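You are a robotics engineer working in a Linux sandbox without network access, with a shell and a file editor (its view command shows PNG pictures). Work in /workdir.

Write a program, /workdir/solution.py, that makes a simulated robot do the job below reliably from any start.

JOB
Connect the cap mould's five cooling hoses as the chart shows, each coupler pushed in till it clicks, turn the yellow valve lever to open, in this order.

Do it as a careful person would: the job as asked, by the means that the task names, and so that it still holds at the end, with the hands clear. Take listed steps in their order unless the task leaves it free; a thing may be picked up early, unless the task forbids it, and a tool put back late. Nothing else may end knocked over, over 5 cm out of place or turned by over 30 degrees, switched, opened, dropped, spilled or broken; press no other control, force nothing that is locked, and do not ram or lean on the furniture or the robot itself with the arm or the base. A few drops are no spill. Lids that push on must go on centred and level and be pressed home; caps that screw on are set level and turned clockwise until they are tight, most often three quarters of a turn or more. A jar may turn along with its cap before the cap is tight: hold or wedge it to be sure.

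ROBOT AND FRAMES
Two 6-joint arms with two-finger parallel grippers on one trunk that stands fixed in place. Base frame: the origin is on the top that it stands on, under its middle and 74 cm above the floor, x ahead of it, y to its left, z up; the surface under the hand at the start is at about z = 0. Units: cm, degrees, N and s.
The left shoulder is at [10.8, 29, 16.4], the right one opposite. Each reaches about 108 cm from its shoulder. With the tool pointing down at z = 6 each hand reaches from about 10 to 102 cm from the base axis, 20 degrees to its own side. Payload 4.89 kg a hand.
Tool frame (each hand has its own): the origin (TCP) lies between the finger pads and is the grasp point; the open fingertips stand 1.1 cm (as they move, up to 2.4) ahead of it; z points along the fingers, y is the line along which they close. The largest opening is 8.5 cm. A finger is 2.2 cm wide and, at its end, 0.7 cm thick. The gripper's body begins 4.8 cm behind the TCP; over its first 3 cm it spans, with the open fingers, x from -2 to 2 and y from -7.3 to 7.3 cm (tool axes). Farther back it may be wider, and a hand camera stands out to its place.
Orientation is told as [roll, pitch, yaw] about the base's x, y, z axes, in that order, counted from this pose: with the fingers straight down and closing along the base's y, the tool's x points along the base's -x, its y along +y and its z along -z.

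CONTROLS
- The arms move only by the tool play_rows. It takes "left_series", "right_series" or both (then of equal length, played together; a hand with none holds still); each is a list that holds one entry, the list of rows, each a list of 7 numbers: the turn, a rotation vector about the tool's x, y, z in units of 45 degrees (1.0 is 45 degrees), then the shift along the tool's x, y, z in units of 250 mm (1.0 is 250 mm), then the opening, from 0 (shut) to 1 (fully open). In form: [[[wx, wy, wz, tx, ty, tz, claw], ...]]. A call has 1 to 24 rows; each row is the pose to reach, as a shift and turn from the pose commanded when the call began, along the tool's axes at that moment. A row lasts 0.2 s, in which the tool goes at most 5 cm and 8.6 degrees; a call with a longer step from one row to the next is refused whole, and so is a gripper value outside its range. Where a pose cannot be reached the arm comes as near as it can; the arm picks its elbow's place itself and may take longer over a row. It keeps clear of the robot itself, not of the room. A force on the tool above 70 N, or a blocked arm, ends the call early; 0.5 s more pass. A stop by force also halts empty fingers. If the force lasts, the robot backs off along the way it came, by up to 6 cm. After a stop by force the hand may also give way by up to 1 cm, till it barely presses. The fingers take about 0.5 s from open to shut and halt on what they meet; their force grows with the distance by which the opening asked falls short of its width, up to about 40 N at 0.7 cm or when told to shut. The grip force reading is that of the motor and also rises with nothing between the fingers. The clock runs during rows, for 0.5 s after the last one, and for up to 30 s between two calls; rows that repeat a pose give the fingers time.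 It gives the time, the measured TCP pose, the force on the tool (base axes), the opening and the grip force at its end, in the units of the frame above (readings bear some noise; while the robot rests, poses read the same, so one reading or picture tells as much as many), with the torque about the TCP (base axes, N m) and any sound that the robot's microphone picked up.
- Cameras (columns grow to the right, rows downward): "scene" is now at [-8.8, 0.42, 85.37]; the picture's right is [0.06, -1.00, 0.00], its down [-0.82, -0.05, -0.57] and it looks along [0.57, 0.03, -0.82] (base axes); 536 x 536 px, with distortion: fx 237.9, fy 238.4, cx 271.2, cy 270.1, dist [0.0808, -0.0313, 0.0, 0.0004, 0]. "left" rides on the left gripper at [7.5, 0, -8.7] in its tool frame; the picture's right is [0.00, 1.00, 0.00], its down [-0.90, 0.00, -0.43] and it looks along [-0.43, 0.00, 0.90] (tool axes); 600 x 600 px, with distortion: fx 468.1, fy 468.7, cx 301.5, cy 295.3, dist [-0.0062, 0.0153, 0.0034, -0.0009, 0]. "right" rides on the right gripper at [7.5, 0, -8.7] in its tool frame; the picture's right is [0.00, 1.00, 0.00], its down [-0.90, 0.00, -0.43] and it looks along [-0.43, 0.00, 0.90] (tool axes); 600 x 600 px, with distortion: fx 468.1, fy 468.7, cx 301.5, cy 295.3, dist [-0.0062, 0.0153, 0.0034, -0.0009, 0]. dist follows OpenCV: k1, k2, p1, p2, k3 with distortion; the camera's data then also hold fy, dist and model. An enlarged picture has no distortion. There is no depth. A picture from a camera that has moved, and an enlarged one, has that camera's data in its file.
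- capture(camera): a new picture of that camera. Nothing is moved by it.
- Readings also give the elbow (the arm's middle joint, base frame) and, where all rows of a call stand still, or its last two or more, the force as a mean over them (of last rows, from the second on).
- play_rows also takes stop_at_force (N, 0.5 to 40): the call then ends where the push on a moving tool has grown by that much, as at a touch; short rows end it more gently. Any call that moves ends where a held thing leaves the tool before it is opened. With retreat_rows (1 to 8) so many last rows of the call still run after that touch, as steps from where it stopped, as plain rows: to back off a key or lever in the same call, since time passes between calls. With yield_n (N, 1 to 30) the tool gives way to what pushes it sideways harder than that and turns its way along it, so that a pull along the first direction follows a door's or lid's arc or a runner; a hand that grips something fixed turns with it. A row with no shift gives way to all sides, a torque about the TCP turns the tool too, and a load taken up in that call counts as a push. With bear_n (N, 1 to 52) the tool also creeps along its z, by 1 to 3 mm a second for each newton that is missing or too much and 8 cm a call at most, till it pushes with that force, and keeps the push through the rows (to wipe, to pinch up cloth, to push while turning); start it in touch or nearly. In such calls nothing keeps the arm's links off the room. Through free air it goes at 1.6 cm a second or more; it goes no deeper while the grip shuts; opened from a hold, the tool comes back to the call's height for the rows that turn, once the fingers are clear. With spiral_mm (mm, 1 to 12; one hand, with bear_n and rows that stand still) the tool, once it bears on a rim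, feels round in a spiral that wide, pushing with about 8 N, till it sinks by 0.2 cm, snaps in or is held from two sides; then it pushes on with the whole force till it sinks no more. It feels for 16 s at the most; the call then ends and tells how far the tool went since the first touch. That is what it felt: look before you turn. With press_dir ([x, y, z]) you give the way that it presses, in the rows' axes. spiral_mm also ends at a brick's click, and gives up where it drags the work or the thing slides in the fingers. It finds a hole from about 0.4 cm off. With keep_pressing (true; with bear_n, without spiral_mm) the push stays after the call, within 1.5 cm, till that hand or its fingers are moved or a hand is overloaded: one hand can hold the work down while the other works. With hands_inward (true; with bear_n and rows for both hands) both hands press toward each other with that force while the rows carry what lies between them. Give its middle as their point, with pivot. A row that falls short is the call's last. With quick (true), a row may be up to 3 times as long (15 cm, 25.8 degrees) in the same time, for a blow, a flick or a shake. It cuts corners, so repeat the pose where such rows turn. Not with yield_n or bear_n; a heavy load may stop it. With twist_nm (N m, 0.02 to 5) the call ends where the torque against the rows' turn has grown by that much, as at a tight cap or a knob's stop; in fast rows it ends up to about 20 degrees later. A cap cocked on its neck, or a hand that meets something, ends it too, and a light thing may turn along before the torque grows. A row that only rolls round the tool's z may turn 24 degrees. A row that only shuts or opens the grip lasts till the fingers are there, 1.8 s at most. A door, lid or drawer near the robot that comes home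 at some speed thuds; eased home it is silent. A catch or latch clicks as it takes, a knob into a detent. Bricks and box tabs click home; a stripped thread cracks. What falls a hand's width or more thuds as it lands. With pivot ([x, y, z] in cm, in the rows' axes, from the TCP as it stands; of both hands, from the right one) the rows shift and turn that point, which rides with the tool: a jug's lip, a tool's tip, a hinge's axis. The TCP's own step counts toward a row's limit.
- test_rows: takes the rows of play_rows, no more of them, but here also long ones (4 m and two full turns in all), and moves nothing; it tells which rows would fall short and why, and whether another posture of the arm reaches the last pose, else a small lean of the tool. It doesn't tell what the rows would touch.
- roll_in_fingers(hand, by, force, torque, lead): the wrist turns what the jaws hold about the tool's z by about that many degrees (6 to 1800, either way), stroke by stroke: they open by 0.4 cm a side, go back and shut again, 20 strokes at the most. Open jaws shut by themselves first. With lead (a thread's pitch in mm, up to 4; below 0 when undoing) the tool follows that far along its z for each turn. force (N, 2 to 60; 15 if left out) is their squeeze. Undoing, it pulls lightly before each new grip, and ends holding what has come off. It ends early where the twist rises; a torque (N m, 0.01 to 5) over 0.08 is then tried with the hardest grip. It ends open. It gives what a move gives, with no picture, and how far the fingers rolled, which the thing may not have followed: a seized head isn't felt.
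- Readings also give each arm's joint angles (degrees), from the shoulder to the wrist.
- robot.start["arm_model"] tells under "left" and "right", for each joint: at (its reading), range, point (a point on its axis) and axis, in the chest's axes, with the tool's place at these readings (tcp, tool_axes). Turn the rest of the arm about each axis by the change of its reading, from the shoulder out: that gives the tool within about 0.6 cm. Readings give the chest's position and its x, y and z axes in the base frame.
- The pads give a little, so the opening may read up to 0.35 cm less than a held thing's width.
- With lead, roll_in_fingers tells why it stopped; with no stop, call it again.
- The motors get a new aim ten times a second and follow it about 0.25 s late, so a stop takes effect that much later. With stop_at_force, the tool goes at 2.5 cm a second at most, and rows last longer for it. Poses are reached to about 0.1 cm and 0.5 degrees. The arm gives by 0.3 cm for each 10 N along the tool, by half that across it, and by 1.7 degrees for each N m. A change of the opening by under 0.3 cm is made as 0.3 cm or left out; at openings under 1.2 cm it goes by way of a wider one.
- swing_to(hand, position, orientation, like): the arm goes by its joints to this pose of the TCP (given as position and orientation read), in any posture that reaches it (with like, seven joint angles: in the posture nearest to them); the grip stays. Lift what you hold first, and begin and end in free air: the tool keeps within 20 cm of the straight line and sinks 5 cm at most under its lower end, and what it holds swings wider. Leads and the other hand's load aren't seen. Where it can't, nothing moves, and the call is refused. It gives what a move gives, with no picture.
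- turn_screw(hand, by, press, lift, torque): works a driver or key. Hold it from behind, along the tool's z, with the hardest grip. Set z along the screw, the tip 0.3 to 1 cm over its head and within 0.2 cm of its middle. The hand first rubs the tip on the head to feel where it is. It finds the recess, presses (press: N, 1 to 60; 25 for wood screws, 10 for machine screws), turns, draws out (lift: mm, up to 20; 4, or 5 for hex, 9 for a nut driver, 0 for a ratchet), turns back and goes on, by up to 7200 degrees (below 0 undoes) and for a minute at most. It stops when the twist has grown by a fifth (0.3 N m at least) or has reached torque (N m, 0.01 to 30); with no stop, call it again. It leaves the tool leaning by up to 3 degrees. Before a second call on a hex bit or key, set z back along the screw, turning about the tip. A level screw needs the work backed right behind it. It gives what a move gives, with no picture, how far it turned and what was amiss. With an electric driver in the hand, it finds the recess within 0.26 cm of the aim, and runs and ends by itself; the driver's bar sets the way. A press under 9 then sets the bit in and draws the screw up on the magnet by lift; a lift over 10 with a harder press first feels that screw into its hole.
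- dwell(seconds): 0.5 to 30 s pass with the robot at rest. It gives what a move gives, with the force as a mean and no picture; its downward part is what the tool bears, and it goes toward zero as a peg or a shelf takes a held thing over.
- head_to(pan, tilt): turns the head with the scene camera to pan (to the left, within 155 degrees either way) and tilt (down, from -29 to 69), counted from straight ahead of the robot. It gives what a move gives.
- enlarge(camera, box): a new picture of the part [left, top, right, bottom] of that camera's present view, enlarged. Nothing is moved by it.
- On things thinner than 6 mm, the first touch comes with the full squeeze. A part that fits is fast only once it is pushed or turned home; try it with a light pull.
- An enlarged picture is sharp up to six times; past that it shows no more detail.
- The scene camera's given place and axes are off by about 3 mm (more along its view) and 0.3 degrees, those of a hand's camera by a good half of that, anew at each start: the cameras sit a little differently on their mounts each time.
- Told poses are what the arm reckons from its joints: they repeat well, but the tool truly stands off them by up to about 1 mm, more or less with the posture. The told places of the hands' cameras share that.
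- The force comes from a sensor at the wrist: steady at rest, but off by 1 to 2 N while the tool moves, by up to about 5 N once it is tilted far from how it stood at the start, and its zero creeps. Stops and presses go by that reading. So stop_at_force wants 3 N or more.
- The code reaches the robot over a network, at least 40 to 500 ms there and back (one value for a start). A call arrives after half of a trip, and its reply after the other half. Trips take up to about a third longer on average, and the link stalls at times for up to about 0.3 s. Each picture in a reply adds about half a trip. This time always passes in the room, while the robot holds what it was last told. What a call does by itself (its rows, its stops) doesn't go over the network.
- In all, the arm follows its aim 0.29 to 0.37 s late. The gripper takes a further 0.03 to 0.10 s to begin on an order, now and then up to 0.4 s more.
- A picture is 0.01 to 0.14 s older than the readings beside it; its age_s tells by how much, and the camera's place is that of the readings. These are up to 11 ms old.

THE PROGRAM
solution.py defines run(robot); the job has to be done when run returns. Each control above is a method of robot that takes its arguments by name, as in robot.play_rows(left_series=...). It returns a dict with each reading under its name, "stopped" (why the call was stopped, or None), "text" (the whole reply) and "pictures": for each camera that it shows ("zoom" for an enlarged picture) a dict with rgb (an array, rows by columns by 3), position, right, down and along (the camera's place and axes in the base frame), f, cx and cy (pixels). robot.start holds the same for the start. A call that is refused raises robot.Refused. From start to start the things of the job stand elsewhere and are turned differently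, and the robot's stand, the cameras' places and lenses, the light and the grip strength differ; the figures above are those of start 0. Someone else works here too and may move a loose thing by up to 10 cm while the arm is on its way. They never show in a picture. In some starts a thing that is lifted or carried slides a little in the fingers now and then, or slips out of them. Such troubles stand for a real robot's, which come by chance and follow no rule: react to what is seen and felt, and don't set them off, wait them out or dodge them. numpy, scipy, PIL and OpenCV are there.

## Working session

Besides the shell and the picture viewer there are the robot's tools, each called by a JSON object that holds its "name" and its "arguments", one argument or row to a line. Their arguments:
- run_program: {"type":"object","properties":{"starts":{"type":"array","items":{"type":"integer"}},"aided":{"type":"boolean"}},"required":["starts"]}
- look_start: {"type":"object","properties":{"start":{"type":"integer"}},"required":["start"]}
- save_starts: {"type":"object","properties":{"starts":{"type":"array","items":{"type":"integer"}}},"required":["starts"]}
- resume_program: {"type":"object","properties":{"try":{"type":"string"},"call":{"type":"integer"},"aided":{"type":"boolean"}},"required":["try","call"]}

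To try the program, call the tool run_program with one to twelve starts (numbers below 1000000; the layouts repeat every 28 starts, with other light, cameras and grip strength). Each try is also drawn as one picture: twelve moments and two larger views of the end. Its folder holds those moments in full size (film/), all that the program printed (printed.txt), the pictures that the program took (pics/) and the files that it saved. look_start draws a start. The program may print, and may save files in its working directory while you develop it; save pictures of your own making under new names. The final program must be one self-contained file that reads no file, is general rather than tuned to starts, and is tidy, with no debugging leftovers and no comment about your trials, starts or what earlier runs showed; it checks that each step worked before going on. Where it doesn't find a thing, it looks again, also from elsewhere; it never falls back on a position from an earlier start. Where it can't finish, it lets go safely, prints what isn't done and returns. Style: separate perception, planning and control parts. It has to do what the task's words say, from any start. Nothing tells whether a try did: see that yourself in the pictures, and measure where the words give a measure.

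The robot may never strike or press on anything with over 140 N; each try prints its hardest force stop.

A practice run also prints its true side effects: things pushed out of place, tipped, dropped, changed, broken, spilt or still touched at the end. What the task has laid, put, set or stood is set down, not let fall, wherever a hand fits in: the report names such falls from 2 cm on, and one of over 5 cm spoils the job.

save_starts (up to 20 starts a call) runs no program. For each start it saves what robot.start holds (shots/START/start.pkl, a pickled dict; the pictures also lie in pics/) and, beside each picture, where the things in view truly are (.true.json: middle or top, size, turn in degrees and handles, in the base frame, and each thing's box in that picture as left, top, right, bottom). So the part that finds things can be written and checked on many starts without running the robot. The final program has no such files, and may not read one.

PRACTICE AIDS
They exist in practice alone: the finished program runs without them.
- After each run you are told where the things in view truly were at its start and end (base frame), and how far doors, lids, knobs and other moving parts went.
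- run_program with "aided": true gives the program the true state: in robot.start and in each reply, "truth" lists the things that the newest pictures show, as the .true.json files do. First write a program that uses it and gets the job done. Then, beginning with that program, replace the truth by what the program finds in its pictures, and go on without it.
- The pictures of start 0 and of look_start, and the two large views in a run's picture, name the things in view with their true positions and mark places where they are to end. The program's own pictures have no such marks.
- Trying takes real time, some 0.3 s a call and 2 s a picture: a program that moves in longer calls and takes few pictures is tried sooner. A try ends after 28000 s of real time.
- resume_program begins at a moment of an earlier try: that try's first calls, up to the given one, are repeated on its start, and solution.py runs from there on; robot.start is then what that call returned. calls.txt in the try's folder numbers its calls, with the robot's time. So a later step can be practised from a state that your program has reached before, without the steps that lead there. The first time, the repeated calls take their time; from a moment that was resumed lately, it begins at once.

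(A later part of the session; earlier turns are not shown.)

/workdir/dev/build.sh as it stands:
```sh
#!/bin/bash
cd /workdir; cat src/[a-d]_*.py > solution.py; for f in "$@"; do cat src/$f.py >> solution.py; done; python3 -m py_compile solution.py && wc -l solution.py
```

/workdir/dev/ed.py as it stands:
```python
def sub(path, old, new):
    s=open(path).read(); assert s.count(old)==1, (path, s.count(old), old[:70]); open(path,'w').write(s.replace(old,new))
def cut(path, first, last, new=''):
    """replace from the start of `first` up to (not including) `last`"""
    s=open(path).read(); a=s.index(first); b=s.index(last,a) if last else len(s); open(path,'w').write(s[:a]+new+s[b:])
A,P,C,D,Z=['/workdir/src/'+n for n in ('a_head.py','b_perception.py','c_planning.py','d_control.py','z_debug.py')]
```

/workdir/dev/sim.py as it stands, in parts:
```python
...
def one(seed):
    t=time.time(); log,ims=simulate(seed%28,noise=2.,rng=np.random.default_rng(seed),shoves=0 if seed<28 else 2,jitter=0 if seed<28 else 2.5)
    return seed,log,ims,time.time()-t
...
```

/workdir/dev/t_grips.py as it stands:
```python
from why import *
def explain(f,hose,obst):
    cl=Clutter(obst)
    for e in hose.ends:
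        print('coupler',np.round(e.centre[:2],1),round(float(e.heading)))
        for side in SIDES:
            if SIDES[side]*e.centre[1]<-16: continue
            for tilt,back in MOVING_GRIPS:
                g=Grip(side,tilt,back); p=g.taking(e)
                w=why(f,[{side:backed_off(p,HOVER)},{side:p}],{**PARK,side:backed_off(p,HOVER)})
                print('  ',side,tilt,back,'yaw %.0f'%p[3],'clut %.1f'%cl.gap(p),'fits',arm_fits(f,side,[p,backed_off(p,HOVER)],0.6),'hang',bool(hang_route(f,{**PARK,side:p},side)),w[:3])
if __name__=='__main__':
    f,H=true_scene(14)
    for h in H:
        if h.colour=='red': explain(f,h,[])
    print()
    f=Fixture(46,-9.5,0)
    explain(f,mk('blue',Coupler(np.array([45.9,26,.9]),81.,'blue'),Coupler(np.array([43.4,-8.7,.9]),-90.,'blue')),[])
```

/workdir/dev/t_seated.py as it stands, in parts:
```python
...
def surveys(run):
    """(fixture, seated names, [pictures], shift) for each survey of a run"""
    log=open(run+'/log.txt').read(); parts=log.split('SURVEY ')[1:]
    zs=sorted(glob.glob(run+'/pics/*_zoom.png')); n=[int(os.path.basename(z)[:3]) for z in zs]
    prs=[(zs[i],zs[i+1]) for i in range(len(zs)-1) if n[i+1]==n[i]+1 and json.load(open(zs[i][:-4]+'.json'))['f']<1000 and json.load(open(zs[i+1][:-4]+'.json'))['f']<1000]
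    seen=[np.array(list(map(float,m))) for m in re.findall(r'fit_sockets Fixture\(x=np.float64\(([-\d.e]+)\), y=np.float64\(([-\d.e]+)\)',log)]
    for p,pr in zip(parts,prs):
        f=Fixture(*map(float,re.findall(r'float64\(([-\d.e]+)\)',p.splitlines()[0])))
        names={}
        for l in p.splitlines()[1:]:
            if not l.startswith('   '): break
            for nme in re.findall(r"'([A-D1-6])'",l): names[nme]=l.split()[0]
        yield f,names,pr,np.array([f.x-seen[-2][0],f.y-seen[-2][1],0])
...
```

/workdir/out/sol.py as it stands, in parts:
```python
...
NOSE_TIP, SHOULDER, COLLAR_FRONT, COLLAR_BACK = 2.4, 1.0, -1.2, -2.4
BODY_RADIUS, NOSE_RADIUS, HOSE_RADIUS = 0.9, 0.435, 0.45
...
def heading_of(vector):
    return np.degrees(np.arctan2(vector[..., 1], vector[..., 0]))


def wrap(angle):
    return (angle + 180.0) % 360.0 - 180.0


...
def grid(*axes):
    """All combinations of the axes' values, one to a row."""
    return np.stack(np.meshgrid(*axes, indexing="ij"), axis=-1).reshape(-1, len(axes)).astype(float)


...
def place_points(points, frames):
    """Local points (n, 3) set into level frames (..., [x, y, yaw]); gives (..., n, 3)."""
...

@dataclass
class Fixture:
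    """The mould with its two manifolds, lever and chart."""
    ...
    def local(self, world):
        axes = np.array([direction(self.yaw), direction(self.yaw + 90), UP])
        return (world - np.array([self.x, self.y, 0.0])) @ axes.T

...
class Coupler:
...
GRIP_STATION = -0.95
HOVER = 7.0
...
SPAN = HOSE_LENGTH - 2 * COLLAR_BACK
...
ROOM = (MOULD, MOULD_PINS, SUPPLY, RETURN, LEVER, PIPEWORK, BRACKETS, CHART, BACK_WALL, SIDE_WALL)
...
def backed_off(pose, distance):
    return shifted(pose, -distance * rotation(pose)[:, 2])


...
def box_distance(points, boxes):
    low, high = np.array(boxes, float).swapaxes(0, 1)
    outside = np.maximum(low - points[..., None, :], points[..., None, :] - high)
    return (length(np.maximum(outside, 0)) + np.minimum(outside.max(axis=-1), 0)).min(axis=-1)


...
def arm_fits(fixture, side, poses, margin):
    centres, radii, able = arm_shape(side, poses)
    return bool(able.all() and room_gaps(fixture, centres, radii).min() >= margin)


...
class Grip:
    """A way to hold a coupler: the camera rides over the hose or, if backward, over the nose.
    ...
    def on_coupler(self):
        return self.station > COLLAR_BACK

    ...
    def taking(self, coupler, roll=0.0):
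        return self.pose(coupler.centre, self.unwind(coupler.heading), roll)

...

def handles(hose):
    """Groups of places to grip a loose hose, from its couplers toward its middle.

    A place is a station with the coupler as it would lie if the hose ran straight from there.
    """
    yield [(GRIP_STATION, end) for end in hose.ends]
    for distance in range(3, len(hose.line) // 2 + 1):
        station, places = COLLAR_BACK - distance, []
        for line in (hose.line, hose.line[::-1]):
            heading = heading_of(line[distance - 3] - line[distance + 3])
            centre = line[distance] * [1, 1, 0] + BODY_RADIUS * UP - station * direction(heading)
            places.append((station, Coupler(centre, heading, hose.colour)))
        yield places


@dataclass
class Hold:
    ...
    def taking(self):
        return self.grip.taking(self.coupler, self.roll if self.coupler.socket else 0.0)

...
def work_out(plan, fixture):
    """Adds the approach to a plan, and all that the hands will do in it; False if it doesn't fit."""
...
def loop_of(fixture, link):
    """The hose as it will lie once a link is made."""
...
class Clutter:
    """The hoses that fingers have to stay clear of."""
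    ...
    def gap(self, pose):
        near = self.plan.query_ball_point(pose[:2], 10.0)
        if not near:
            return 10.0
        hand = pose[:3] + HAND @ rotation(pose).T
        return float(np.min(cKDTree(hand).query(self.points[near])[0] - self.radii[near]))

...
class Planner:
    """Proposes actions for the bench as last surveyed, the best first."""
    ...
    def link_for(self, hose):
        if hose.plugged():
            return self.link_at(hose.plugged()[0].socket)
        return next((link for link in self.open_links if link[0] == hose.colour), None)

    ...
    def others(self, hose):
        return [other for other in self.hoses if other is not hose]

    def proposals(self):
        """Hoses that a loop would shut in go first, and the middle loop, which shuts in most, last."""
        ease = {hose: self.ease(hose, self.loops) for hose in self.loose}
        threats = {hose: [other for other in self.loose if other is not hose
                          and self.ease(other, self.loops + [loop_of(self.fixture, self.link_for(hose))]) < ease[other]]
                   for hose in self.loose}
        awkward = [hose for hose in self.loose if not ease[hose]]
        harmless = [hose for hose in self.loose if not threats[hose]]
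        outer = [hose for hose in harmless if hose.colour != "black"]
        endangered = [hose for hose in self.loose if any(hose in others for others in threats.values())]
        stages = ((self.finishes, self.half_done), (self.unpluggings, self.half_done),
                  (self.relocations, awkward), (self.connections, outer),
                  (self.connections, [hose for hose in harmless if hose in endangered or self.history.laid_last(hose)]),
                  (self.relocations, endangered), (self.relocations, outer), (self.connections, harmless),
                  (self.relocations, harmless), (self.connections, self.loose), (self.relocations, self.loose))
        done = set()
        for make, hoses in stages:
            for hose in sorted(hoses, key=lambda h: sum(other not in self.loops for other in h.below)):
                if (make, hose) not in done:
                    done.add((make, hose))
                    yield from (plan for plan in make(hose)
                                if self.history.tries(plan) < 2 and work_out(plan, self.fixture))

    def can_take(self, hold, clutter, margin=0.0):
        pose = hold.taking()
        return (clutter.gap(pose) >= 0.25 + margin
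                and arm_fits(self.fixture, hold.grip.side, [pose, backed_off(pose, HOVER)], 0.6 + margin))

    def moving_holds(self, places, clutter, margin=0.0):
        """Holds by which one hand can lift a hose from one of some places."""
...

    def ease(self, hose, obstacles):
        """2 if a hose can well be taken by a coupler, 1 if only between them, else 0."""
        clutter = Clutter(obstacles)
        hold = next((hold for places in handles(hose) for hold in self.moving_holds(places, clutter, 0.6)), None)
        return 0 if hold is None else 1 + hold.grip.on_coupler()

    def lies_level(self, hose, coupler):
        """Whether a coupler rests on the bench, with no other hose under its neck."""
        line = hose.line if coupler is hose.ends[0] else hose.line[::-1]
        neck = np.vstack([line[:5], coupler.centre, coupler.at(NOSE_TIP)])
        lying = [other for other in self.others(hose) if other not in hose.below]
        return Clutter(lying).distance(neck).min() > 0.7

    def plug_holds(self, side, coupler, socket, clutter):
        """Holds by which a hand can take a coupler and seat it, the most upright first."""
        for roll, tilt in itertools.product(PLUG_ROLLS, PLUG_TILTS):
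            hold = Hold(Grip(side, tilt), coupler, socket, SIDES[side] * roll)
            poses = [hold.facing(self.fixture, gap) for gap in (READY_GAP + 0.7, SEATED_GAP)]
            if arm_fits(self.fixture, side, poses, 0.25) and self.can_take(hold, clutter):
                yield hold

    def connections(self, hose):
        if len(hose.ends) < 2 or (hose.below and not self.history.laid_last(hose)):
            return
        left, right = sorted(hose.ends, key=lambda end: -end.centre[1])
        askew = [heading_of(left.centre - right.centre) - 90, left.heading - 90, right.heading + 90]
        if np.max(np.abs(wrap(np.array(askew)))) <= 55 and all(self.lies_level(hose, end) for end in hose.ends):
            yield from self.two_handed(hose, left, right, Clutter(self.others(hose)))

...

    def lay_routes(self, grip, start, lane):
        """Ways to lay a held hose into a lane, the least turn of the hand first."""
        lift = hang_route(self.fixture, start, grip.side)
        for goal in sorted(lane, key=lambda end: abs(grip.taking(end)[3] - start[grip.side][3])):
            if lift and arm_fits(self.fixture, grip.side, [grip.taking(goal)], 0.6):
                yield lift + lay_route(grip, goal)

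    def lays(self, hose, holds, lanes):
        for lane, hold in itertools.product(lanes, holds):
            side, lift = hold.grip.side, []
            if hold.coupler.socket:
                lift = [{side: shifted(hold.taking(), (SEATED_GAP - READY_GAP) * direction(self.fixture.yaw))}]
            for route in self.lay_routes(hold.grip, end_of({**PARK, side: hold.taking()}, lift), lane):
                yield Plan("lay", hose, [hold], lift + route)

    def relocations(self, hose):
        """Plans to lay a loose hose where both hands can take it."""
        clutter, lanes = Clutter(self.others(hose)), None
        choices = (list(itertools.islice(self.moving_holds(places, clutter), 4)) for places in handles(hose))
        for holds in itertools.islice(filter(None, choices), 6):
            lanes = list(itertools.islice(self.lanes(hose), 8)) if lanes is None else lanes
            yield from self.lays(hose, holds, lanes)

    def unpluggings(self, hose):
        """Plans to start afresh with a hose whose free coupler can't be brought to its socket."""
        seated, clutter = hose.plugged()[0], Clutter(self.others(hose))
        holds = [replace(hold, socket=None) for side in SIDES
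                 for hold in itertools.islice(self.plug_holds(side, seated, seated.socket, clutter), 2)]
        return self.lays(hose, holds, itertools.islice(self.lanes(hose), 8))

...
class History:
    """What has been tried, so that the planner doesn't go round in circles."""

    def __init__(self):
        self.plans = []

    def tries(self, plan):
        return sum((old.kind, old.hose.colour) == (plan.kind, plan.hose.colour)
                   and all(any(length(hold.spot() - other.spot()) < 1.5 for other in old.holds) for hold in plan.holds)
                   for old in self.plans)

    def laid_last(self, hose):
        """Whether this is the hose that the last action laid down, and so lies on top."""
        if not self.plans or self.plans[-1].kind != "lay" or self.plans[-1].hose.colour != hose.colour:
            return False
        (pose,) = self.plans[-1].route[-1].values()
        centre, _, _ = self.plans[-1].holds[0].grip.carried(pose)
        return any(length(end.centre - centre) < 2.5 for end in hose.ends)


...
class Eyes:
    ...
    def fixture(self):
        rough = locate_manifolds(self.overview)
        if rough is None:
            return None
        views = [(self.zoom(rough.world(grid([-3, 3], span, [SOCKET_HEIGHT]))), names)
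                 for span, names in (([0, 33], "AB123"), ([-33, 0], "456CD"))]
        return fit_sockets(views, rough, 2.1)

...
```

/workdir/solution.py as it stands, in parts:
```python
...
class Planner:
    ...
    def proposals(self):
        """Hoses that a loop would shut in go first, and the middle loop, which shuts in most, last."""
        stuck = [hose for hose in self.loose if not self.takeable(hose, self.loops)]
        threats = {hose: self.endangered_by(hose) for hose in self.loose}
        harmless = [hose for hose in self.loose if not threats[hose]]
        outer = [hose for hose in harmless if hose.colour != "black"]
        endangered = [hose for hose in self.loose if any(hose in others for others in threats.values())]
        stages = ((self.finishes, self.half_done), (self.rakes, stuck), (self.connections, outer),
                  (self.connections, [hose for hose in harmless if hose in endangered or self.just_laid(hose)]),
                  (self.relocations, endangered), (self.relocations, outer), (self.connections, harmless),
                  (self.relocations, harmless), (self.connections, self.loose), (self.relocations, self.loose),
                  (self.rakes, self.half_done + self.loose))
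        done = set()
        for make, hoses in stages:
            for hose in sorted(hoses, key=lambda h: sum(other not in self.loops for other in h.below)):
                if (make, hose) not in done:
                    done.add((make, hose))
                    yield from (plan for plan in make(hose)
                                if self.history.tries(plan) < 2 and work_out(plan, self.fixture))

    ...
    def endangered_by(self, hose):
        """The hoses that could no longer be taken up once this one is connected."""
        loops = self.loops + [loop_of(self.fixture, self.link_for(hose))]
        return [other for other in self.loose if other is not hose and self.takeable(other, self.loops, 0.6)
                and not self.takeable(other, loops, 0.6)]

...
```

```bash
cd /workdir; python3 - <<'E'
import sys; sys.path.insert(0,'dev')
from ed import *
cut(C,'def handles(hose):','@dataclass\nclass Hold','''def handles(hose):
    """Groups of places to grip a loose hose: its couplers, then toward its middle, then off centre.

    A place is a station with the coupler as it would lie if the hose ran straight from there.
    """
    yield [(GRIP_STATION, end) for end in hose.ends]
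    for offsets, distance in itertools.product(((0.0,), (-0.7, 0.7)), range(3, len(hose.line) // 2 + 1)):
        station, places = COLLAR_BACK - distance, []
        for line, offset in itertools.product((hose.line, hose.line[::-1]), offsets):
            heading = heading_of(line[distance - 3] - line[distance + 3])
            centre = place_points([-station, offset, BODY_RADIUS], [*line[distance, :2], heading])[0]
            places.append((station, Coupler(centre, heading, hose.colour)))
        yield places


''')
cut(C,'    def proposals(self):','        harmless = ','''    def proposals(self):
        """Hoses that a loop would shut in go first, and the middle loop, which shuts in most, last."""
        ease = {hose: self.ease(hose, self.loops) for hose in self.loose}
        threats = {hose: [other for other in self.loose if other is not hose
                          and self.ease(other, self.loops + [loop_of(self.fixture, self.link_for(hose))]) < ease[other]]
                   for hose in self.loose}
        awkward = [hose for hose in self.loose if not ease[hose]]
''')
sub(C,"(self.connections, self.loose), (self.relocations, self.loose))","(self.connections, self.loose), (self.relocations, self.loose),\n                  (self.clearances, self.loose))")
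cut(C,'    def ease(self','    def lies_level','''    def ease(self, hose, loops):
        """How well a hose could be moved to a lane if it lay alone among some loops.

        2 if by a coupler, 1 if only by its length, else 0.
        """
        alone, clutter = Planner(self.fixture, self.links, loops + [hose], self.history), Clutter(loops)
        hold = next((hold for places in handles(hose) for hold in self.moving_holds(places, clutter, 0.6)), None)
        return 1 + hold.grip.on_coupler() if hold and alone.link_for(hose) and any(alone.lanes(hose)) else 0

''')
sub(C,'''    def can_take(self, hold, clutter, margin=0.0):
        pose = hold.taking()
        return (clutter.gap(pose) >= 0.25 + margin
                and arm_fits(self.fixture, hold.grip.side, [pose, backed_off(pose, HOVER)], 0.6 + margin))
''','''    def can_take(self, hold, clutter, margin=0.0):
        """Whether a hold has room. With a margin below zero the fingers may nudge other hoses."""
        pose = hold.taking()
        return (clutter.gap(pose) >= 0.25 + margin
                and arm_fits(self.fixture, hold.grip.side, [pose, backed_off(pose, HOVER)], 0.6 + max(margin, 0.0)))
''')
cut(C,'    def relocations(self, hose):','    def unpluggings','''    def moves(self, hose, lanes, margin):
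        clutter = Clutter(self.others(hose))
        choices = (list(itertools.islice(self.moving_holds(places, clutter, margin), 4)) for places in handles(hose))
        for holds in itertools.islice(filter(None, choices), 6 if lanes else 0):
            yield from self.lays(hose, holds, lanes)

    def relocations(self, hose):
        """Plans to lay a loose hose where both hands can take it."""
        return self.moves(hose, list(itertools.islice(self.lanes(hose), 8)), 0.0)

    def clearances(self, hose):
        """Plans for a crowded bench: the fingers may nudge, and a hose may be laid aside."""
        lanes = list(itertools.islice(self.lanes(hose), 4)) or list(self.sidings(hose))
        return itertools.chain.from_iterable(self.moves(hose, lanes, margin) for margin in (0.0, -0.2, -0.4))

''')
sub(C,'''    def lay_routes(self, grip, start, lane):''','''    def sidings(self, hose):
        """Free places beside the fixture, out of the way of all lanes."""
        clutter = Clutter(self.hoses)
        for across, heading in itertools.product((41, -41, 48, -48), (0.0, 20.0, -20.0)):
            frame = [SPAN / 2 + 24, self.fixture.y + across, heading]
            line = place_points(grid(np.linspace(SPAN / 2, -SPAN / 2, 25), [0], [BODY_RADIUS]), frame)
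            if clutter.distance(line).min() > 4 and box_distance(self.fixture.local(line), ROOM).min() > 4:
                yield [Coupler(line[0], heading, hose.colour), Coupler(line[-1], wrap(heading + 180), hose.colour)]

    def lay_routes(self, grip, start, lane):''')
E
cd dev; export OMP_NUM_THREADS=1 OPENBLAS_NUM_THREADS=1; python3 - <<'E'
from sim import *
import multiprocessing as mp
with mp.Pool(2) as pool:
    for seed,log,ims,t in pool.imap(one,[62,71,90,133,153,154,161,170,171,182,209,227,234,238,6,14,22,3]): print(seed,seed%28,*log,'%.0fs'%t,flush=True)
E
```

```text
62 6 lay-blu B1 lay-red * C6 lay-blu * lay-bla[-8] A2 lay-red(0,0) D(-12)5 lay-bla 34 DONE 24s
71 15 lay-blu(10,1) * B1 lay-blu * lay-red(22,0)[-5] C6 lay-bla(22,0) 34 lay-blu[-6] A2 lay-red D5 DONE 22s
90 6 lay-red * lay-blu(22,1)[-5] C6 lay-blu B1 lay-bla * lay-blu(-12,0)[-16] lay-bla lay-bla lay-bla lay-bla[-5] 34 lay-blu A2 lay-red(22,0)[-6] D(-12)5 DONE 31s
133 21 lay-blu B1 lay-red(22,1) * lay-red C6 lay-blu(0,0) * A2 34 STUCK 45s
153 13 * lay-blu B1 lay-blu A2 lay-red * lay-red(-12,0) C6 lay-bla(0,0)[-6] D5 34 DONE 20s
154 14 lay-blu B1 lay-blu A(12)2 lay-red * lay-bla(22,0) * 34 lay-red(-12,0)[-5] lay-red lay-red lay-red lay-red lay-red lay-red lay-red[-5] lay-red lay-red[-5] lay-red[-5] 44s
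161 21 * lay-red(-12,1)[-9] B1 C6 * lay-red(22,0)[-5] D5 lay-blu A2 lay-bla 34 DONE 19s
170 2 * lay-blu(0,0) B1 lay-red(0,0) * lay-red(0,0)[-6] C6 lay-red(10,1) D5 lay-blu A2 lay-bla 34 DONE 19s
171 3 * lay-red(22,0)[-8] C6 lay-blu B1 lay-blu(22,0) A2 * lay-red D(-12)5 lay-bla(22,0) 34 DONE 15s
182 14 lay-blu B1 lay-blu * lay-red(22,0)[-5] * C6 lay-blu(-12,1) A(12)2 lay-red(22,0)[-5] D5 lay-bla 34 DONE 29s
209 13 * lay-red C6 lay-blu * lay-blu B1 lay-red(0,0) D5 lay-bla(0,0)[-8] A2 34 DONE 20s
227 3 lay-red(0,0) lay-red lay-blu * B1 lay-red * lay-blu(22,0)[-5] A2 lay-red C6 lay-bla 34 STUCK 40s
234 10 * lay-blu B1 lay-red * lay-blu A2 lay-red C6 lay-bla(22,0) 34 STUCK 38s
238 14 lay-blu B1 lay-blu A(12)2 * lay-red(-12,1)[-5] * lay-bla 34 lay-red(10,1)[-5] lay-red lay-red lay-red lay-red lay-red[-5] lay-red[-5] lay-red[-5] lay-red[-5] lay-red[-7] lay-red[-7] 44s
6 6 lay-red C6 lay-blu B1 34 lay-blu lay-blu A2 lay-red(22,0)[-7] D5 DONE 18s
14 14 lay-blu B1 lay-blu A(12)2 lay-red[-7] C6 lay-red(22,0)[-15] lay-red(22,0) D5 lay-bla 34 DONE 29s
22 22 lay-blu lay-blu B1 lay-red(-12,0) C6 lay-blu(22,0)[-7] A2 lay-red[-5] D(-12)5 34 DONE 19s
3 3 lay-red(0,0) lay-red C6 lay-blu(22,0) B1 lay-blu A2 lay-red D(-12)5 lay-bla 34 DONE 19s
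```

```bash
cd /workdir/dev; export OMP_NUM_THREADS=1; cat > t_e.py <<'E'
from t_grips import *
import sim,sys
old=sim.Planner
def spy(f,L,H,hist):
    P=old(f,L,H,hist)
    for h in P.loose:
        if hist.laid_last(h):
            cl=Clutter(P.others(h)); l,r=sorted(h.ends,key=lambda e:-e.centre[1]); _,a,b=P.link_for(h)
            C=list(P.connections(h))
            print(h.colour,[(np.round(e.centre[:2],1).tolist(),round(float(e.heading))) for e in (l,r)],'level',[bool(P.lies_level(h,e)) for e in (l,r)],'holds',len(list(P.plug_holds('left',l,a,cl))),len(list(P.plug_holds('right',r,b,cl))),'gap %.1f %.1f'%(cl.gap(Grip('left',10.).taking(l)),cl.gap(Grip('right',10.).taking(r))),'plans',len(C),sum(work_out(p,f) for p in C))
    return P
sim.Planner=spy
for seed in map(int,sys.argv[1:]): print(sim.one(seed)[1])
E
python3 t_e.py 238 & python3 t_e.py 90 > /tmp/o; wait; cat /tmp/o
```

```text
blue [([21.4, 19.8], 93), ([23.5, -14.9], -90)] level [True, True] holds 5 6 gap 10.0 2.7 plans 16 4
blue [([15.2, 19.3], 105), ([23.9, -14.4], -76)] level [True, True] holds 3 6 gap 1.8 2.5 plans 16 6
black [([16.6, 19.3], 105), ([25.5, -14.3], -75)] level [True, True] holds 6 6 gap 1.7 3.1 plans 16 8
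red [([11.8, 16.1], 112), ([22.9, -16.9], -71)] level [True, True] holds 6 3 gap 2.7 1.3 plans 16 0
red [([10.6, 15.5], 115), ([25.2, -16.1], -68)] level [True, True] holds 3 6 gap 1.6 3.4 plans 16 5
red [([12.8, 16.5], 111), ([25.2, -16.1], -68)] level [True, True] holds 6 6 gap 3.5 3.4 plans 16 6
red [([12.8, 16.5], 111), ([25.2, -16.1], -68)] level [True, True] holds 6 6 gap 3.5 3.4 plans 16 6
red [([12.6, 16.4], 111), ([25.2, -16.1], -68)] level [True, True] holds 6 6 gap 3.4 3.4 plans 16 6
red [([11.7, 16.0], 113), ([25.2, -16.1], -68)] level [True, True] holds 6 6 gap 2.5 3.4 plans 16 6
red [([11.8, 16.0], 113), ([25.2, -16.1], -68)] level [True, True] holds 6 6 gap 2.6 3.4 plans 16 6
red [([13.0, 16.5], 110), ([25.2, -16.1], -68)] level [True, True] holds 6 6 gap 3.7 3.4 plans 16 6
red [([12.2, 16.2], 112), ([25.2, -16.1], -68)] level [True, True] holds 6 6 gap 3.1 3.4 plans 16 6
red [([9.2, 14.8], 117), ([25.2, -16.1], -68)] level [True, True] holds 0 6 gap 0.1 3.4 plans 0 0
['lay-blu', 'B1', 'lay-blu', 'A(12)2', '*', 'lay-red(-12,1)[-5]', '*', 'lay-bla', '34', 'lay-red(10,1)[-5]', 'lay-red', 'lay-red', 'lay-red', 'lay-red', 'lay-red[-5]', 'lay-red[-5]', 'lay-red[-5]', 'lay-red[-5]', 'lay-red[-7]', 'lay-red[-7]']
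blue [([23.3, 14.8], 83), ([19.5, -19.8], -96)] level [True, True] holds 6 6 gap 1.8 2.0 plans 16 8
blue [([25.8, 27.3], 82), ([20.6, -7.2], -99)] level [True, True] holds 6 6 gap 4.5 4.3 plans 16 12
black [([12.5, 19.8], 98), ([14.7, -15.0], -86)] level [True, True] holds 0 0 gap -0.1 -0.3 plans 0 0
blue [([58.8, 41.5], 0), ([24.0, 39.8], -177)] level [True, True] holds 5 3 gap 10.0 10.0 plans 0 0
black [([16.0, 17.4], 90), ([17.5, -17.4], -88)] level [True, True] holds 6 0 gap 1.3 -0.2 plans 0 0
black [([16.0, 17.4], 90), ([14.3, -17.4], -93)] level [True, True] holds 6 0 gap 1.3 -0.2 plans 0 0
black [([16.0, 17.4], 90), ([14.5, -17.4], -93)] level [True, True] holds 6 0 gap 1.3 -0.4 plans 0 0
black [([16.0, 17.4], 90), ([15.4, -17.4], -91)] level [True, True] holds 6 6 gap 1.3 0.4 plans 16 8
blue [([16.0, 17.4], 90), ([16.6, -17.4], -89)] level [True, True] holds 5 6 gap 1.3 0.7 plans 16 8
red [([16.4, 17.4], 87), ([14.7, -17.4], -90)] level [True, True] holds 6 2 gap 1.0 2.2 plans 16 8
['lay-red', '*', 'lay-blu(22,1)[-5]', 'C6', 'lay-blu', 'B1', 'lay-bla', '*', 'lay-blu(-12,0)[-16]', 'lay-bla', 'lay-bla', 'lay-bla', 'lay-bla[-5]', '34', 'lay-blu', 'A2', 'lay-red(22,0)[-6]', 'D(-12)5', 'DONE']
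```

```bash
cd /workdir; python3 - <<'E'
import sys; sys.path.insert(0,'dev')
from ed import *
cut(C,'    def proposals(self):','        harmless = ','''    def proposals(self):
        """Hoses that a loop would shut in go first, and the middle loop, which shuts in most, last."""
        ease = {hose: self.ease(hose, self.loops) for hose in self.loose}
        threats = {hose: [] if self.history.stalled() else self.endangered_by(hose, ease) for hose in self.loose}
        awkward = [hose for hose in self.loose if not ease[hose] and not self.history.laid_last(hose)]
''')
sub(C,'''    def lies_level(self''','''    def endangered_by(self, hose, ease):
        """The hoses that would be harder to move once this one is connected."""
        loops = self.loops + [loop_of(self.fixture, self.link_for(hose))]
        return [other for other in self.loose if other is not hose and self.ease(other, loops) < ease[other]]

    def lies_level(self''')
sub(C,'''    """What has been tried, so that the planner doesn't go round in circles."""

    def __init__(self):
        self.plans = []
''','''    """What has been tried since a link was last made, so that the planner doesn't go round in circles."""

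    def __init__(self):
        self.plans = []

    def stalled(self):
        return len(self.plans) >= 3
''')
E
dev/build.sh z_debug; cd dev; export OMP_NUM_THREADS=1 OPENBLAS_NUM_THREADS=1; time python3 sim.py 0 28 all
```

```text
1712 solution.py
0 0 C6 B1 lay-blu(0,0) A2 lay-red D5 lay-bla 34 DONE 12s
1 1 C6 lay-blu B1 lay-red D5 lay-blu A2 34 DONE 13s
2 2 C6 lay-blu B1 lay-red(22,0) D5 lay-blu A2 lay-bla 34 DONE 13s
3 3 lay-red(0,0) lay-red C6 lay-blu(22,0) B1 lay-blu A2 lay-red D(-12)5 lay-bla 34 DONE 18s
4 4 lay-red C6 lay-blu(10,1) B1 lay-red D5 lay-blu A2 lay-bla 34 DONE 17s
5 5 lay-red C6 lay-blu(10,1) B1 lay-red D5 lay-blu(-12,0) A2 34 DONE 16s
6 6 lay-red C6 lay-blu B1 34 lay-blu lay-blu A2 lay-red(22,0)[-7] D5 DONE 19s
7 7 lay-red(0,0) C6 lay-blu(22,1) B1 lay-bla 34 lay-blu A2 lay-red D5 DONE 18s
8 8 C6 lay-red D5 lay-blu B1 lay-blu A2 34 DONE 13s
9 9 lay-blu B1 lay-red C6 lay-blu(-12,1) A2 lay-red D5 lay-bla 34 DONE 17s
10 10 lay-blu B1 lay-red C6 lay-blu A2 lay-red D5 lay-bla(0,0) 34 DONE 18s
11 11 C6 lay-blu(10,1) B1 lay-red D5 lay-blu(0,0) A2 34 DONE 13s
12 12 B1 lay-blu(-12,0) A2 lay-red C6 lay-red(0,0) D5 34 DONE 13s
13 13 lay-blu B1 lay-red C6 lay-blu A2 lay-red(-12,0) D5 34 DONE 17s
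14 14 lay-blu B1 lay-blu A(12)2 lay-red[-7] C6 lay-red(22,0)[-15] lay-red(22,0) D5 lay-bla 34 DONE 30s
15 15 B1 lay-blu(10,1) lay-blu A2 lay-red C6 lay-red D5 34 DONE 16s
16 16 B1 lay-blu(10,1) A2 lay-red C6 lay-red D5 lay-bla 34 DONE 15s
17 17 B1 C6 lay-blu A2 lay-red[-5] D5 lay-bla 34 DONE 14s
18 18 B1 lay-blu(0,0) A2 lay-red C6 lay-red D5 lay-bla 34 DONE 17s
19 19 lay-blu[-5] B1 A2 lay-red C6 lay-red D5 lay-bla 34 DONE 16s
20 20 lay-blu B1 lay-red C6 lay-red D5 lay-blu A2 34 DONE 18s
21 21 lay-red[-8] B1 C6 A2 lay-red D5 34 DONE 18s
22 22 lay-blu lay-blu B1 lay-red(-12,0) C6 lay-blu(22,0)[-7] A2 lay-red[-5] D(-12)5 34 DONE 20s
23 23 C6 lay-blu B1 lay-red(22,0) D5 lay-blu A2 34 DONE 18s
24 24 B1 lay-blu(-12,0) A2 lay-red(22,0) C6 lay-red(-12,0) D5 lay-bla 34 DONE 16s
25 25 B1 lay-blu A2 lay-red C6 lay-red D5 34 DONE 15s
26 26 C6 B1 lay-blu(10,1) A2 lay-red(22,0)[-9] D5 34 DONE 14s
27 27 lay-blu B1 lay-red C6 lay-blu A2 lay-red D5 lay-bla 34 DONE 22s
0 failed
real	3m58.730s
user	7m38.846s
sys	0m1.611s
```

{"name": "run_program", "arguments": {
  "starts": [14,36,49,26]
}}

```text
start 14: the program ran to its end; ended at 714 s after 269 calls; force stops 0; side effects: none; picture: runs/015_start14/film.png
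truly, at the start (base frame, cm): blue hose middle [34.2, 37.0, 0.5]; blue hose coupler middle [35.9, 54.4, 0.9], turned 175.0 degrees; blue hose coupler middle [32.7, 19.7, 0.9], turned -5.0 degrees; blue hose middle [22.8, 24.3, 0.5]; blue hose coupler middle [25.7, 7.2, 0.9], turned 9.0 degrees; red hose middle [29.2, -20.7, 0.5]; red hose coupler middle [31.6, -3.5, 0.9], turned -8.0 degrees; red hose coupler middle [26.7, -37.9, 0.9], turned 172.0 degrees; red hose middle [16.4, -11.3, 0.5]; red hose coupler middle [11.4, 5.4, 0.9], turned 16.0 degrees; red hose coupler middle [21.2, -28.0, 0.9], turned -164.0 degrees; black hose middle [11.2, 11.4, 0.5]; black hose coupler middle [5.5, 27.9, 0.9], turned 19.0 degrees; black hose coupler middle [16.8, -5.1, 0.9], turned -161.0 degrees; yellow valve lever middle [39.0, 34.6, 12.6], turned to 0.0 degrees (shut 0.0, open 90.0)
truly, at the end (base frame, cm): blue hose middle [26.9, 24.1, 3.7]; blue hose coupler middle [35.0, 33.7, 4.0], turned 90.0 degrees; blue hose coupler middle [35.0, 14.5, 4.0], turned 90.0 degrees; blue hose middle [25.9, 24.3, 3.0]; blue hose coupler middle [34.9, 29.3, 4.0], turned 87.0 degrees; blue hose coupler middle [35.0, 19.0, 4.0], turned 91.0 degrees; red hose middle [25.8, -13.2, 3.1]; red hose coupler middle [35.0, -8.0, 4.0], turned 64.0 degrees; red hose coupler middle [34.9, -18.3, 3.9], turned 155.0 degrees; red hose middle [26.8, -13.1, 4.1]; red hose coupler middle [35.0, -22.7, 4.0], turned -92.0 degrees; red hose coupler middle [35.0, -3.6, 4.0], turned -88.0 degrees; black hose middle [25.8, 5.4, 3.3]; black hose coupler middle [35.0, 10.0, 4.0], turned -88.0 degrees; black hose coupler middle [35.0, 1.0, 4.0], turned -93.0 degrees; yellow valve lever middle [35.9, 31.5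, 12.6], turned to 90.0 degrees (shut 0.0, open 90.0)
truly, parts that move: yellow valve lever turns from 0 (shut) to 90 (open) degrees: 0 at the start, 0 to 90 on the way, 90 at the end
Chart: blue A-2, blue B-1, black 3-4, red 5-D, red 6-C
lay blue
connect blue B 1
lay blue
connect blue A 2
lay red
connect red C 6
lay red
connect red D 5
  setback: no click at socket 5
lay red
connect red D 5
lay black
connect black 3 4
The valve is open.

start 36: the program ran to its end; ended at 424 s after 197 calls; force stops 0; side effects: none; picture: runs/015_start36/film.png
truly, at the start (base frame, cm): blue hose middle [39.6, 9.6, 1.0]; blue hose coupler middle [36.1, 26.6, 0.9], turned 10.0 degrees; blue hose coupler middle [42.3, -7.6, 0.9], turned -170.0 degrees; blue hose middle [42.4, 14.3, 0.5]; blue hose coupler middle [48.0, 30.7, 0.9], turned 166.0 degrees; blue hose coupler middle [34.9, -1.4, 0.9], turned -29.0 degrees; red hose middle [38.1, -34.2, 0.5]; red hose coupler middle [38.5, -16.8, 0.9], turned -2.0 degrees; red hose coupler middle [37.5, -51.6, 0.9], turned 178.0 degrees; red hose middle [21.9, -20.1, 1.6]; red hose coupler middle [28.3, -4.1, 1.0], turned 156.0 degrees; red hose coupler middle [18.1, -37.0, 0.9], turned -10.0 degrees; black hose middle [17.6, 0.9, 0.6]; black hose coupler middle [11.9, 17.3, 0.9], turned -161.0 degrees; black hose coupler middle [24.4, -15.1, 0.9], turned 23.0 degrees; yellow valve lever middle [49.0, 19.6, 12.6], turned to 0.0 degrees (shut 0.0, open 90.0)
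truly, at the end (base frame, cm): blue hose middle [36.8, 9.1, 3.7]; blue hose coupler middle [45.0, -0.5, 4.0], turned -90.0 degrees; blue hose coupler middle [45.0, 18.7, 4.0], turned -90.0 degrees; blue hose middle [35.8, 9.2, 2.9]; blue hose coupler middle [44.9, 14.3, 4.0], turned 76.0 degrees; blue hose coupler middle [45.0, 4.0, 4.0], turned 96.0 degrees; red hose middle [35.8, -28.1, 3.0]; red hose coupler middle [45.0, -23.0, 4.0], turned -87.0 degrees; red hose coupler middle [45.0, -33.3, 4.0], turned -93.0 degrees; red hose middle [36.9, -28.1, 3.7]; red hose coupler middle [45.0, -18.5, 4.0], turned 91.0 degrees; red hose coupler middle [45.0, -37.7, 4.0], turned 90.0 degrees; black hose middle [35.8, -9.5, 3.3]; black hose coupler middle [45.0, -5.0, 4.0], turned -75.0 degrees; black hose coupler middle [45.0, -14.0, 4.0], turned -92.0 degrees; yellow valve lever middle [45.9, 16.5, 12.6], turned to 90.0 degrees (shut 0.0, open 90.0)
truly, parts that move: yellow valve lever turns from 0 (shut) to 90 (open) degrees: 0 at the start, 0 to 90 on the way, 90 at the end
Chart: blue A-2, blue B-1, black 3-4, red 5-D, red 6-C
connect red C 6
lay red
connect red D 5
lay blue
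connect blue B 1
lay blue
connect blue A 2
connect black 3 4
The valve is open.

start 49: the program ran to its end; ended at 422 s after 198 calls; force stops 0; side effects: none; picture: runs/015_start49/film.png
truly, at the start (base frame, cm): blue hose middle [37.8, 26.8, 0.5]; blue hose coupler middle [38.2, 44.2, 0.9], turned 179.0 degrees; blue hose coupler middle [37.5, 9.4, 0.9], turned -1.0 degrees; blue hose middle [30.6, 33.2, 0.5]; blue hose coupler middle [28.7, 15.9, 0.9], turned -6.0 degrees; red hose middle [42.6, -5.3, 0.5]; red hose coupler middle [43.0, 12.1, 0.9], turned -2.0 degrees; red hose coupler middle [41.9, -22.7, 0.9], turned 178.0 degrees; red hose middle [19.4, -9.1, 0.5]; red hose coupler middle [14.1, 7.5, 0.9], turned 17.0 degrees; red hose coupler middle [24.5, -25.7, 0.9], turned -163.0 degrees; black hose middle [25.0, 13.7, 0.5]; black hose coupler middle [28.7, 30.7, 0.9], turned -12.0 degrees; black hose coupler middle [21.2, -3.3, 0.9], turned 168.0 degrees; yellow valve lever middle [49.0, 34.6, 12.6], turned to 0.0 degrees (shut 0.0, open 90.0); door lever middle [77.2, 81.1, 28.1], turned to -0.0 degrees (shut 0.0, open 40.0)
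truly, at the end (base frame, cm): blue hose middle [35.9, 24.1, 3.0]; blue hose coupler middle [45.0, 29.3, 4.0], turned 88.0 degrees; blue hose coupler middle [45.0, 19.0, 4.0], turned 102.0 degrees; blue hose middle [36.9, 24.2, 3.7]; blue hose coupler middle [45.0, 33.7, 4.0], turned 90.0 degrees; blue hose coupler middle [45.0, 14.5, 4.0], turned 90.0 degrees; red hose middle [35.8, -13.1, 3.0]; red hose coupler middle [45.0, -8.0, 4.0], turned -89.0 degrees; red hose coupler middle [45.0, -18.3, 4.0], turned -91.0 degrees; red hose middle [36.8, -13.1, 3.7]; red hose coupler middle [45.0, -3.5, 4.0], turned -88.0 degrees; red hose coupler middle [45.0, -22.7, 4.0], turned -92.0 degrees; black hose middle [35.7, 5.4, 3.3]; black hose coupler middle [45.0, 10.0, 4.0], turned -88.0 degrees; black hose coupler middle [45.0, 1.0, 4.0], turned -91.0 degrees; yellow valve lever middle [45.9, 31.5, 12.6], turned to 90.0 degrees (shut 0.0, open 90.0)
truly, parts that move: yellow valve lever turns from 0 (shut) to 90 (open) degrees: 0 at the start, 0 to 90 on the way, 90 at the end; door lever turns from 0 (shut) to 40 (open) degrees: -0 at the start, -0 to -0 on the way, -0 at the end
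Chart: blue A-2, blue B-1, black 3-4, red 5-D, red 6-C
lay red
connect blue B 1
connect red C 6
lay blue
connect blue A 2
lay red
connect red D 5
connect black 3 4
The valve is open.

start 26: the program ran to its end; ended at 375 s after 182 calls; force stops 0; side effects: none; picture: runs/015_start26/film.png
truly, at the start (base frame, cm): blue hose middle [44.0, 18.5, 0.5]; blue hose coupler middle [48.7, 35.2, 0.9], turned 165.0 degrees; blue hose coupler middle [39.5, 1.7, 0.9], turned -15.0 degrees; blue hose middle [32.6, 20.3, 0.5]; blue hose coupler middle [35.6, 37.5, 0.9], turned 170.0 degrees; blue hose coupler middle [29.8, 3.1, 0.9], turned -10.0 degrees; red hose middle [40.8, -23.1, 0.5]; red hose coupler middle [40.2, -5.7, 0.9], turned 1.0 degrees; red hose coupler middle [41.1, -40.5, 0.9], turned -179.0 degrees; red hose middle [35.2, -35.0, 0.5]; red hose coupler middle [30.5, -18.3, 0.9], turned 15.0 degrees; red hose coupler middle [39.6, -51.9, 0.9], turned -165.0 degrees; black hose middle [19.3, 1.6, 0.5]; black hose coupler middle [13.6, 18.1, 0.9], turned 19.0 degrees; black hose coupler middle [24.9, -14.9, 0.9], turned -161.0 degrees; yellow valve lever middle [49.0, 19.6, 12.6], turned to 0.0 degrees (shut 0.0, open 90.0)
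truly, at the end (base frame, cm): blue hose middle [36.9, 9.1, 3.7]; blue hose coupler middle [45.0, 18.7, 4.0], turned 90.0 degrees; blue hose coupler middle [45.0, -0.5, 4.0], turned 90.0 degrees; blue hose middle [35.9, 9.2, 3.0]; blue hose coupler middle [44.9, 14.3, 4.0], turned 86.0 degrees; blue hose coupler middle [45.0, 4.0, 4.0], turned 91.0 degrees; red hose middle [36.8, -28.5, 3.7]; red hose coupler middle [45.0, -18.5, 4.0], turned -89.0 degrees; red hose coupler middle [45.0, -37.7, 4.0], turned -91.0 degrees; red hose middle [35.8, -28.1, 3.1]; red hose coupler middle [45.0, -22.9, 4.0], turned -88.0 degrees; red hose coupler middle [44.9, -33.3, 4.0], turned -89.0 degrees; black hose middle [35.7, -9.6, 3.3]; black hose coupler middle [45.0, -5.0, 4.0], turned -89.0 degrees; black hose coupler middle [45.0, -14.0, 4.0], turned -91.0 degrees; yellow valve lever middle [45.9, 16.5, 12.6], turned to 90.0 degrees (shut 0.0, open 90.0)
truly, parts that move: yellow valve lever turns from 0 (shut) to 90 (open) degrees: 0 at the start, 0 to 90 on the way, 90 at the end
Chart: blue A-2, blue B-1, black 3-4, red 5-D, red 6-C
connect red C 6
connect blue B 1
lay blue
connect blue A 2
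lay red
connect red D 5
connect black 3 4
The valve is open.
```

```bash
cd /workdir; grep -n "PLAN" runs/015_start14/log.txt | sed 's/np.float64//g' | cut -c1-210; n=$(grep -n "find_socket 5" runs/015_start14/log.txt | head -1 | cut -d: -f1); sed -n "$((n-20)),$((n+24))p" runs/015_start14/log.txt | sed 's/"[lr][a-z]* joints allow[^"]*"//g; s/np.float64//g' | cut -c1-300
```

```text
15:PLAN lay blue [(Grip(side='left', tilt=10.0, backward=False, station=-0.95), None, 0.0)] {'left': array([ 24.75,  -8.64,   2.63, -90.  ,  10.  ,   0.  ])}
33:PLAN connect blue [(Grip(side='left', tilt=6.0, backward=False, station=-0.95), 'B', 0.0), (Grip(side='right', tilt=10.0, backward=False, station=-0.95), '1', -0.0)] {'left': array([30.35, 29.25, 10.18,  0.0
65:PLAN lay blue [(Grip(side='left', tilt=10.0, backward=False, station=-0.95), None, 0.0)] {'left': array([ 15.57,  18.09,   2.63, 105.  ,  10.  ,   0.  ])}
83:PLAN connect blue [(Grip(side='left', tilt=6.0, backward=False, station=-0.95), 'A', 12.0), (Grip(side='right', tilt=10.0, backward=False, station=-0.95), '2', -0.0)] {'left': array([30.35, 33.4 , 10.14,  0.
115:PLAN lay red [(Grip(side='left', tilt=10.0, backward=False, station=-7.4), None, 0.0)] {'left': array([ 18.49,   9.36,   2.63, 105.  ,  10.  ,   0.  ])}
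132:PLAN connect red [(Grip(side='right', tilt=10.0, backward=False, station=-0.95), 'C', -0.0), (Grip(side='left', tilt=10.0, backward=False, station=-0.95), '6', 0.0)] {'left': array([30.26,  1.  , 10.23,  0.
164:PLAN lay red [(Grip(side='right', tilt=22.0, backward=False, station=-8.4), None, 0.0)] {'right': array([ 26.  , -20.77,   2.71, -90.  ,  22.  ,   0.  ])}
181:PLAN connect red [(Grip(side='right', tilt=10.0, backward=False, station=-0.95), 'D', -0.0), (Grip(side='left', tilt=10.0, backward=False, station=-0.95), '5', 0.0)] {'left': array([30.27, -3.5 , 10.23,  0.
217:PLAN lay red [(Grip(side='left', tilt=10.0, backward=False, station=-0.95), None, 0.0)] {'left': array([26.  ,  3.64,  2.63, 90.  , 10.  ,  0.  ])}
234:PLAN connect red [(Grip(side='right', tilt=10.0, backward=False, station=-0.95), 'D', -0.0), (Grip(side='left', tilt=10.0, backward=False, station=-0.95), '5', 0.0)] {'left': array([30.27, -3.5 , 10.23,  0.
268:PLAN lay black [(Grip(side='right', tilt=10.0, backward=False, station=-0.95), None, 0.0)] {'right': array([ 16.  , -11.14,   2.63, -90.  ,  10.  ,   0.  ])}
286:PLAN connect black [(Grip(side='left', tilt=10.0, backward=False, station=-0.95), '3', 0.0), (Grip(side='right', tilt=10.0, backward=False, station=-0.95), '4', -0.0)] {'left': array([30.25, 10.  , 10.23,  
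can_follow True
PLAN connect red [(Grip(side='right', tilt=10.0, backward=False, station=-0.95), 'D', -0.0), (Grip(side='left', tilt=10.0, backward=False, station=-0.95), '5', 0.0)] {'left': array([30.27, -3.5 , 10.23,  0.07, 10.  ,  0.  ]), 'right': array([ 30.29, -22.75,  10.23,   0.07,  10.  ,   0.  ])}
t393.5 n24  l [36.28 22.14 39.81 39.12  5.3   0.2 ] F[0.8 0.3 0.3] T[-0.04  0.11  0.  ] op2.96 r [ 25.59 -27.09   9.51 -90.98  10.1    0.1 ] F[-0.1 -0.7 -0.5] T[ 0.11 -0.05 -0.01] op3.00 [, ]
t397.5 n14  l [23.93  2.72  9.47 97.88 10.2  -0.1 ] F[0.3 0.4 0. ] T[-0.06  0.01  0.01] op2.96 r [ 25.6  -27.1    9.5  -90.98  10.1    0.1 ] F[ 0.1 -0.8 -0.4] T[ 0.12 -0.02 -0.01] op3.00 [, ]
hover [-0.28 -0.03  0.  ] 2.3 red 0.51
hover [-0.22  0.02  0.  ] -3.7 red 0.55
t400.8 n2  l [23.45  3.    7.06 94.3   9.7   0.  ] F[ 0.3 -0.3  0.3] T[0.04 0.05 0.  ] op2.96 r [ 25.27 -27.36   7.12 -88.86  10.1    0.2 ] F[ 0.2 -0.2 -0.8] T[ 0.03  0.   -0.01] op3.00 [, ]
t404.2 n11 {'stop_at_force': 9.0} l [23.38  3.8   2.63 94.38 10.3  -0.1 ] F[ 0.4  0.2 -0.6] T[-0.02  0.06  0.01] op2.96 r [ 25.23 -28.1    2.51 -88.86  10.1    0.2 ] F[ 0.  -1.2  0.1] T[ 0.19 -0.02 -0.01] op3.00 [, ]
t405.8 n1  l [23.38  3.8   2.64 94.38 10.3  -0.1 ] F[0.4 0.4 0. ] T[-0.05  0.07  0.02] op1.81 r [ 25.25 -28.1    2.56 -88.82  10.1   -0.1 ] F[ 0.3 -1.   1.8] T[ 0.12 -0.06  0.  ] op1.77 [, ]
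offset -0.06
offset -0.09
t412.7 n21  l [30.24 -3.52 10.19  0.03  9.9  -0.39] F[ 0.4 -0.4 -0.2] T[0.04 0.06 0.03] op1.81 r [ 30.29 -22.8   10.19  -0.35  10.     0.3 ] F[ 0.1 -0.1 -0.7] T[ 0.05 -0.04 -0.06] op1.81 [, ]
t414.7 n4  r [ 30.25 -22.8    5.8    0.17  10.    -0.2 ] F[ 0.1 -0.7 -0.3] T[ 0.14 -0.01 -0.03] op1.81 []
find_socket D [ 0.   -0.07  0.  ]
t417.3 n3  r [ 31.93 -22.79   5.68   0.17   9.9   -0.2 ] F[-0.5 -0.1 -0.5] T[ 0.05 -0.08 -0.05] op1.81 []
t421.0 n23 {'stop_at_force': 14} r [ 33.09 -22.73   5.73   0.17   9.9   -0.2 ] F[-0.8 -0.7 -1.6] T[ 0.11  0.01 -0.05] op1.81 [, "stopped in row 13 (right hand): the force on the tool changed by as much as was asked; the commanded pose now lies on the row's line, as far along as the tool got"]
t425.2 n15 {'stop_at_force': 30} r [ 34.1  -22.73   5.39   0.16   8.4   -0.3 ] F[ 0.2 -1.  -0.7] T[ 0.1   0.07 -0.05] op1.77 [, 'heard: snap', "stopped in row 15 (right hand): the force on the tool changed by as much as was asked; the commanded pose now lies on the row's line, as far along as the to
t426.8 n1  r [ 34.1  -22.73   5.39   0.14   8.4   -0.4 ] F[ 0.4 -0.7  0.2] T[0.11 0.03 0.01] op2.96 []
t430.7 n13  r [ 44.95 -35.05  49.97   0.3    0.2    0.2 ] F[-0.7 -0.2 -0.3] T[ 0.02 -0.11 -0.01] op2.96 []
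t432.6 n4  l [30.29 -3.52  5.75  0.12 10.    0.1 ] F[ 0.8 -0.5  0.2] T[0.03 0.08 0.06] op1.81 []
find_socket 5 [-0.   0.1  0. ]
t435.1 n3  l [31.88 -3.28  5.69  0.12 10.    0.1 ] F[ 0.  -0.3  0. ] T[ 0.   -0.02  0.05] op1.81 []
t437.9 n23 {'stop_at_force': 14} l [32.44 -3.28  5.67  0.12  9.9   0.1 ] F[-1.  -0.6 -0.8] T[0.02 0.09 0.02] op1.81 [, "stopped in row 9 (left hand): the force on the tool changed by as much as was asked; the commanded pose now lies on the row's line, as far along as the tool got"]
t447.5 n3 {'bear_n': 30, 'spiral_mm': 6, 'press_dir': [-0.985109204436237, -0.0007971803745966705, 0.17192794955577917]} l [33.8  -3.49  5.69 -0.48  1.3   0.8 ] F[-1.6 -0.4 -0.3] T[0.   0.   0.02] op1.81 [, 'the left tool went since the first touch: [1.38, -0.2, -0.04]', 'stopped in row 3 (left hand
t450.7 n10 {'stop_at_force': 40} l [34.23 -3.48  5.56 -0.6   0.2   0.9 ] F[-25.6  -1.    0.8] T[0.   0.3  0.03] op1.81 []
t454.1 n11 {'stop_at_force': 25} l [31.49 -3.45  6.24 -0.38  1.3   0.8 ] F[ 0.6 -0.4 -0.3] T[0.04 0.04 0.03] op1.77 []
t458.8 n18  l [11.94 -4.34 10.25 99.94 10.4   0.2 ] F[-0.1  0.6 -0.8] T[-0.02  0.02 -0.02] op1.81 []
t463.4 n17 {'stop_at_force': 9.0} l [11.93 -4.36  2.65 99.87  9.8  -0.2 ] F[-0.1  0.2  0.1] T[0.   0.01 0.01] op1.81 []
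t465.0 n1  l [11.93 -4.37  2.65 99.87  9.8  -0.2 ] F[ 0.  -0.1  0.3] T[-0.02  0.01  0.02] op3.04 []
t470.6 n22  l [44.85 35.22 49.83  0.3  -0.   -0.1 ] F[ 0.1 -0.2  0.2] T[ 0.01 -0.01 -0.04] op3.04 []
SURVEY Fixture(x=(36.10981062899332), y=(5.502504779777522), yaw=(0.07151778364584115)) 
   blue ['A', '2'] below ['blue'] 
   blue ['1', 'B'] below ['blue'] 
   red ['C', '6'] below [] 
   red ['D'] below [] 
   black ['(17.1,-5.0,-72)', '(5.9,27.9,110)'] below []
can_follow True
PLAN lay red [(Grip(side='left', tilt=10.0, backward=False, station=-0.95), None, 0.0)] {'left': array([26.  ,  3.64,  2.63, 90.  , 10.  ,  0.  ])}
t479.2 n19  l [ 32.55 -22.77  12.71  -0.     9.9    0.  ] F[ 0.3 -0.3  0.8] T[0.04 0.05 0.  ] op3.04 []
t480.8 n2  l [ 33.2  -22.74  10.18  -0.     9.9    0.  ] F[ 0.3 -0.5  0.9] T[ 0.03  0.05 -0.01] op3.04 []
t484.2 n11 {'stop_at_force': 9.0} l [ 33.88 -22.8    5.72  -0.02   9.9   -0.1 ] F[0.  0.  0.4] T[-0.03  0.   -0.01] op3.04 []
t485.8 n1  l [ 33.86 -22.76   5.71   0.    10.4    0.  ] F[-0.5  1.7  0.3] T[0.08 0.   0.01] op1.81 []
t491.8 n24  l [ 26.74 -16.99  37.59  76.17   9.9    0.39] F[ 0.5 -0.1 -1. ] T[0.09 0.04 0.01] op1.77 [, 'heard: pop']
t496.6 n18  l [25.96  2.27  5.57 89.92  9.9   0.1 ] F[ 0.4 -0.5 -0.7] T[0.04 0.05 0.01] op1.81 []
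t499.4 n8 {'stop_at_force': 9.0} l [25.97  3.68  2.69 89.82  9.8   0.1 ] F[ 0.4 -1.2  1.1] T[-0.06  0.08  0.02] op1.81 []
```

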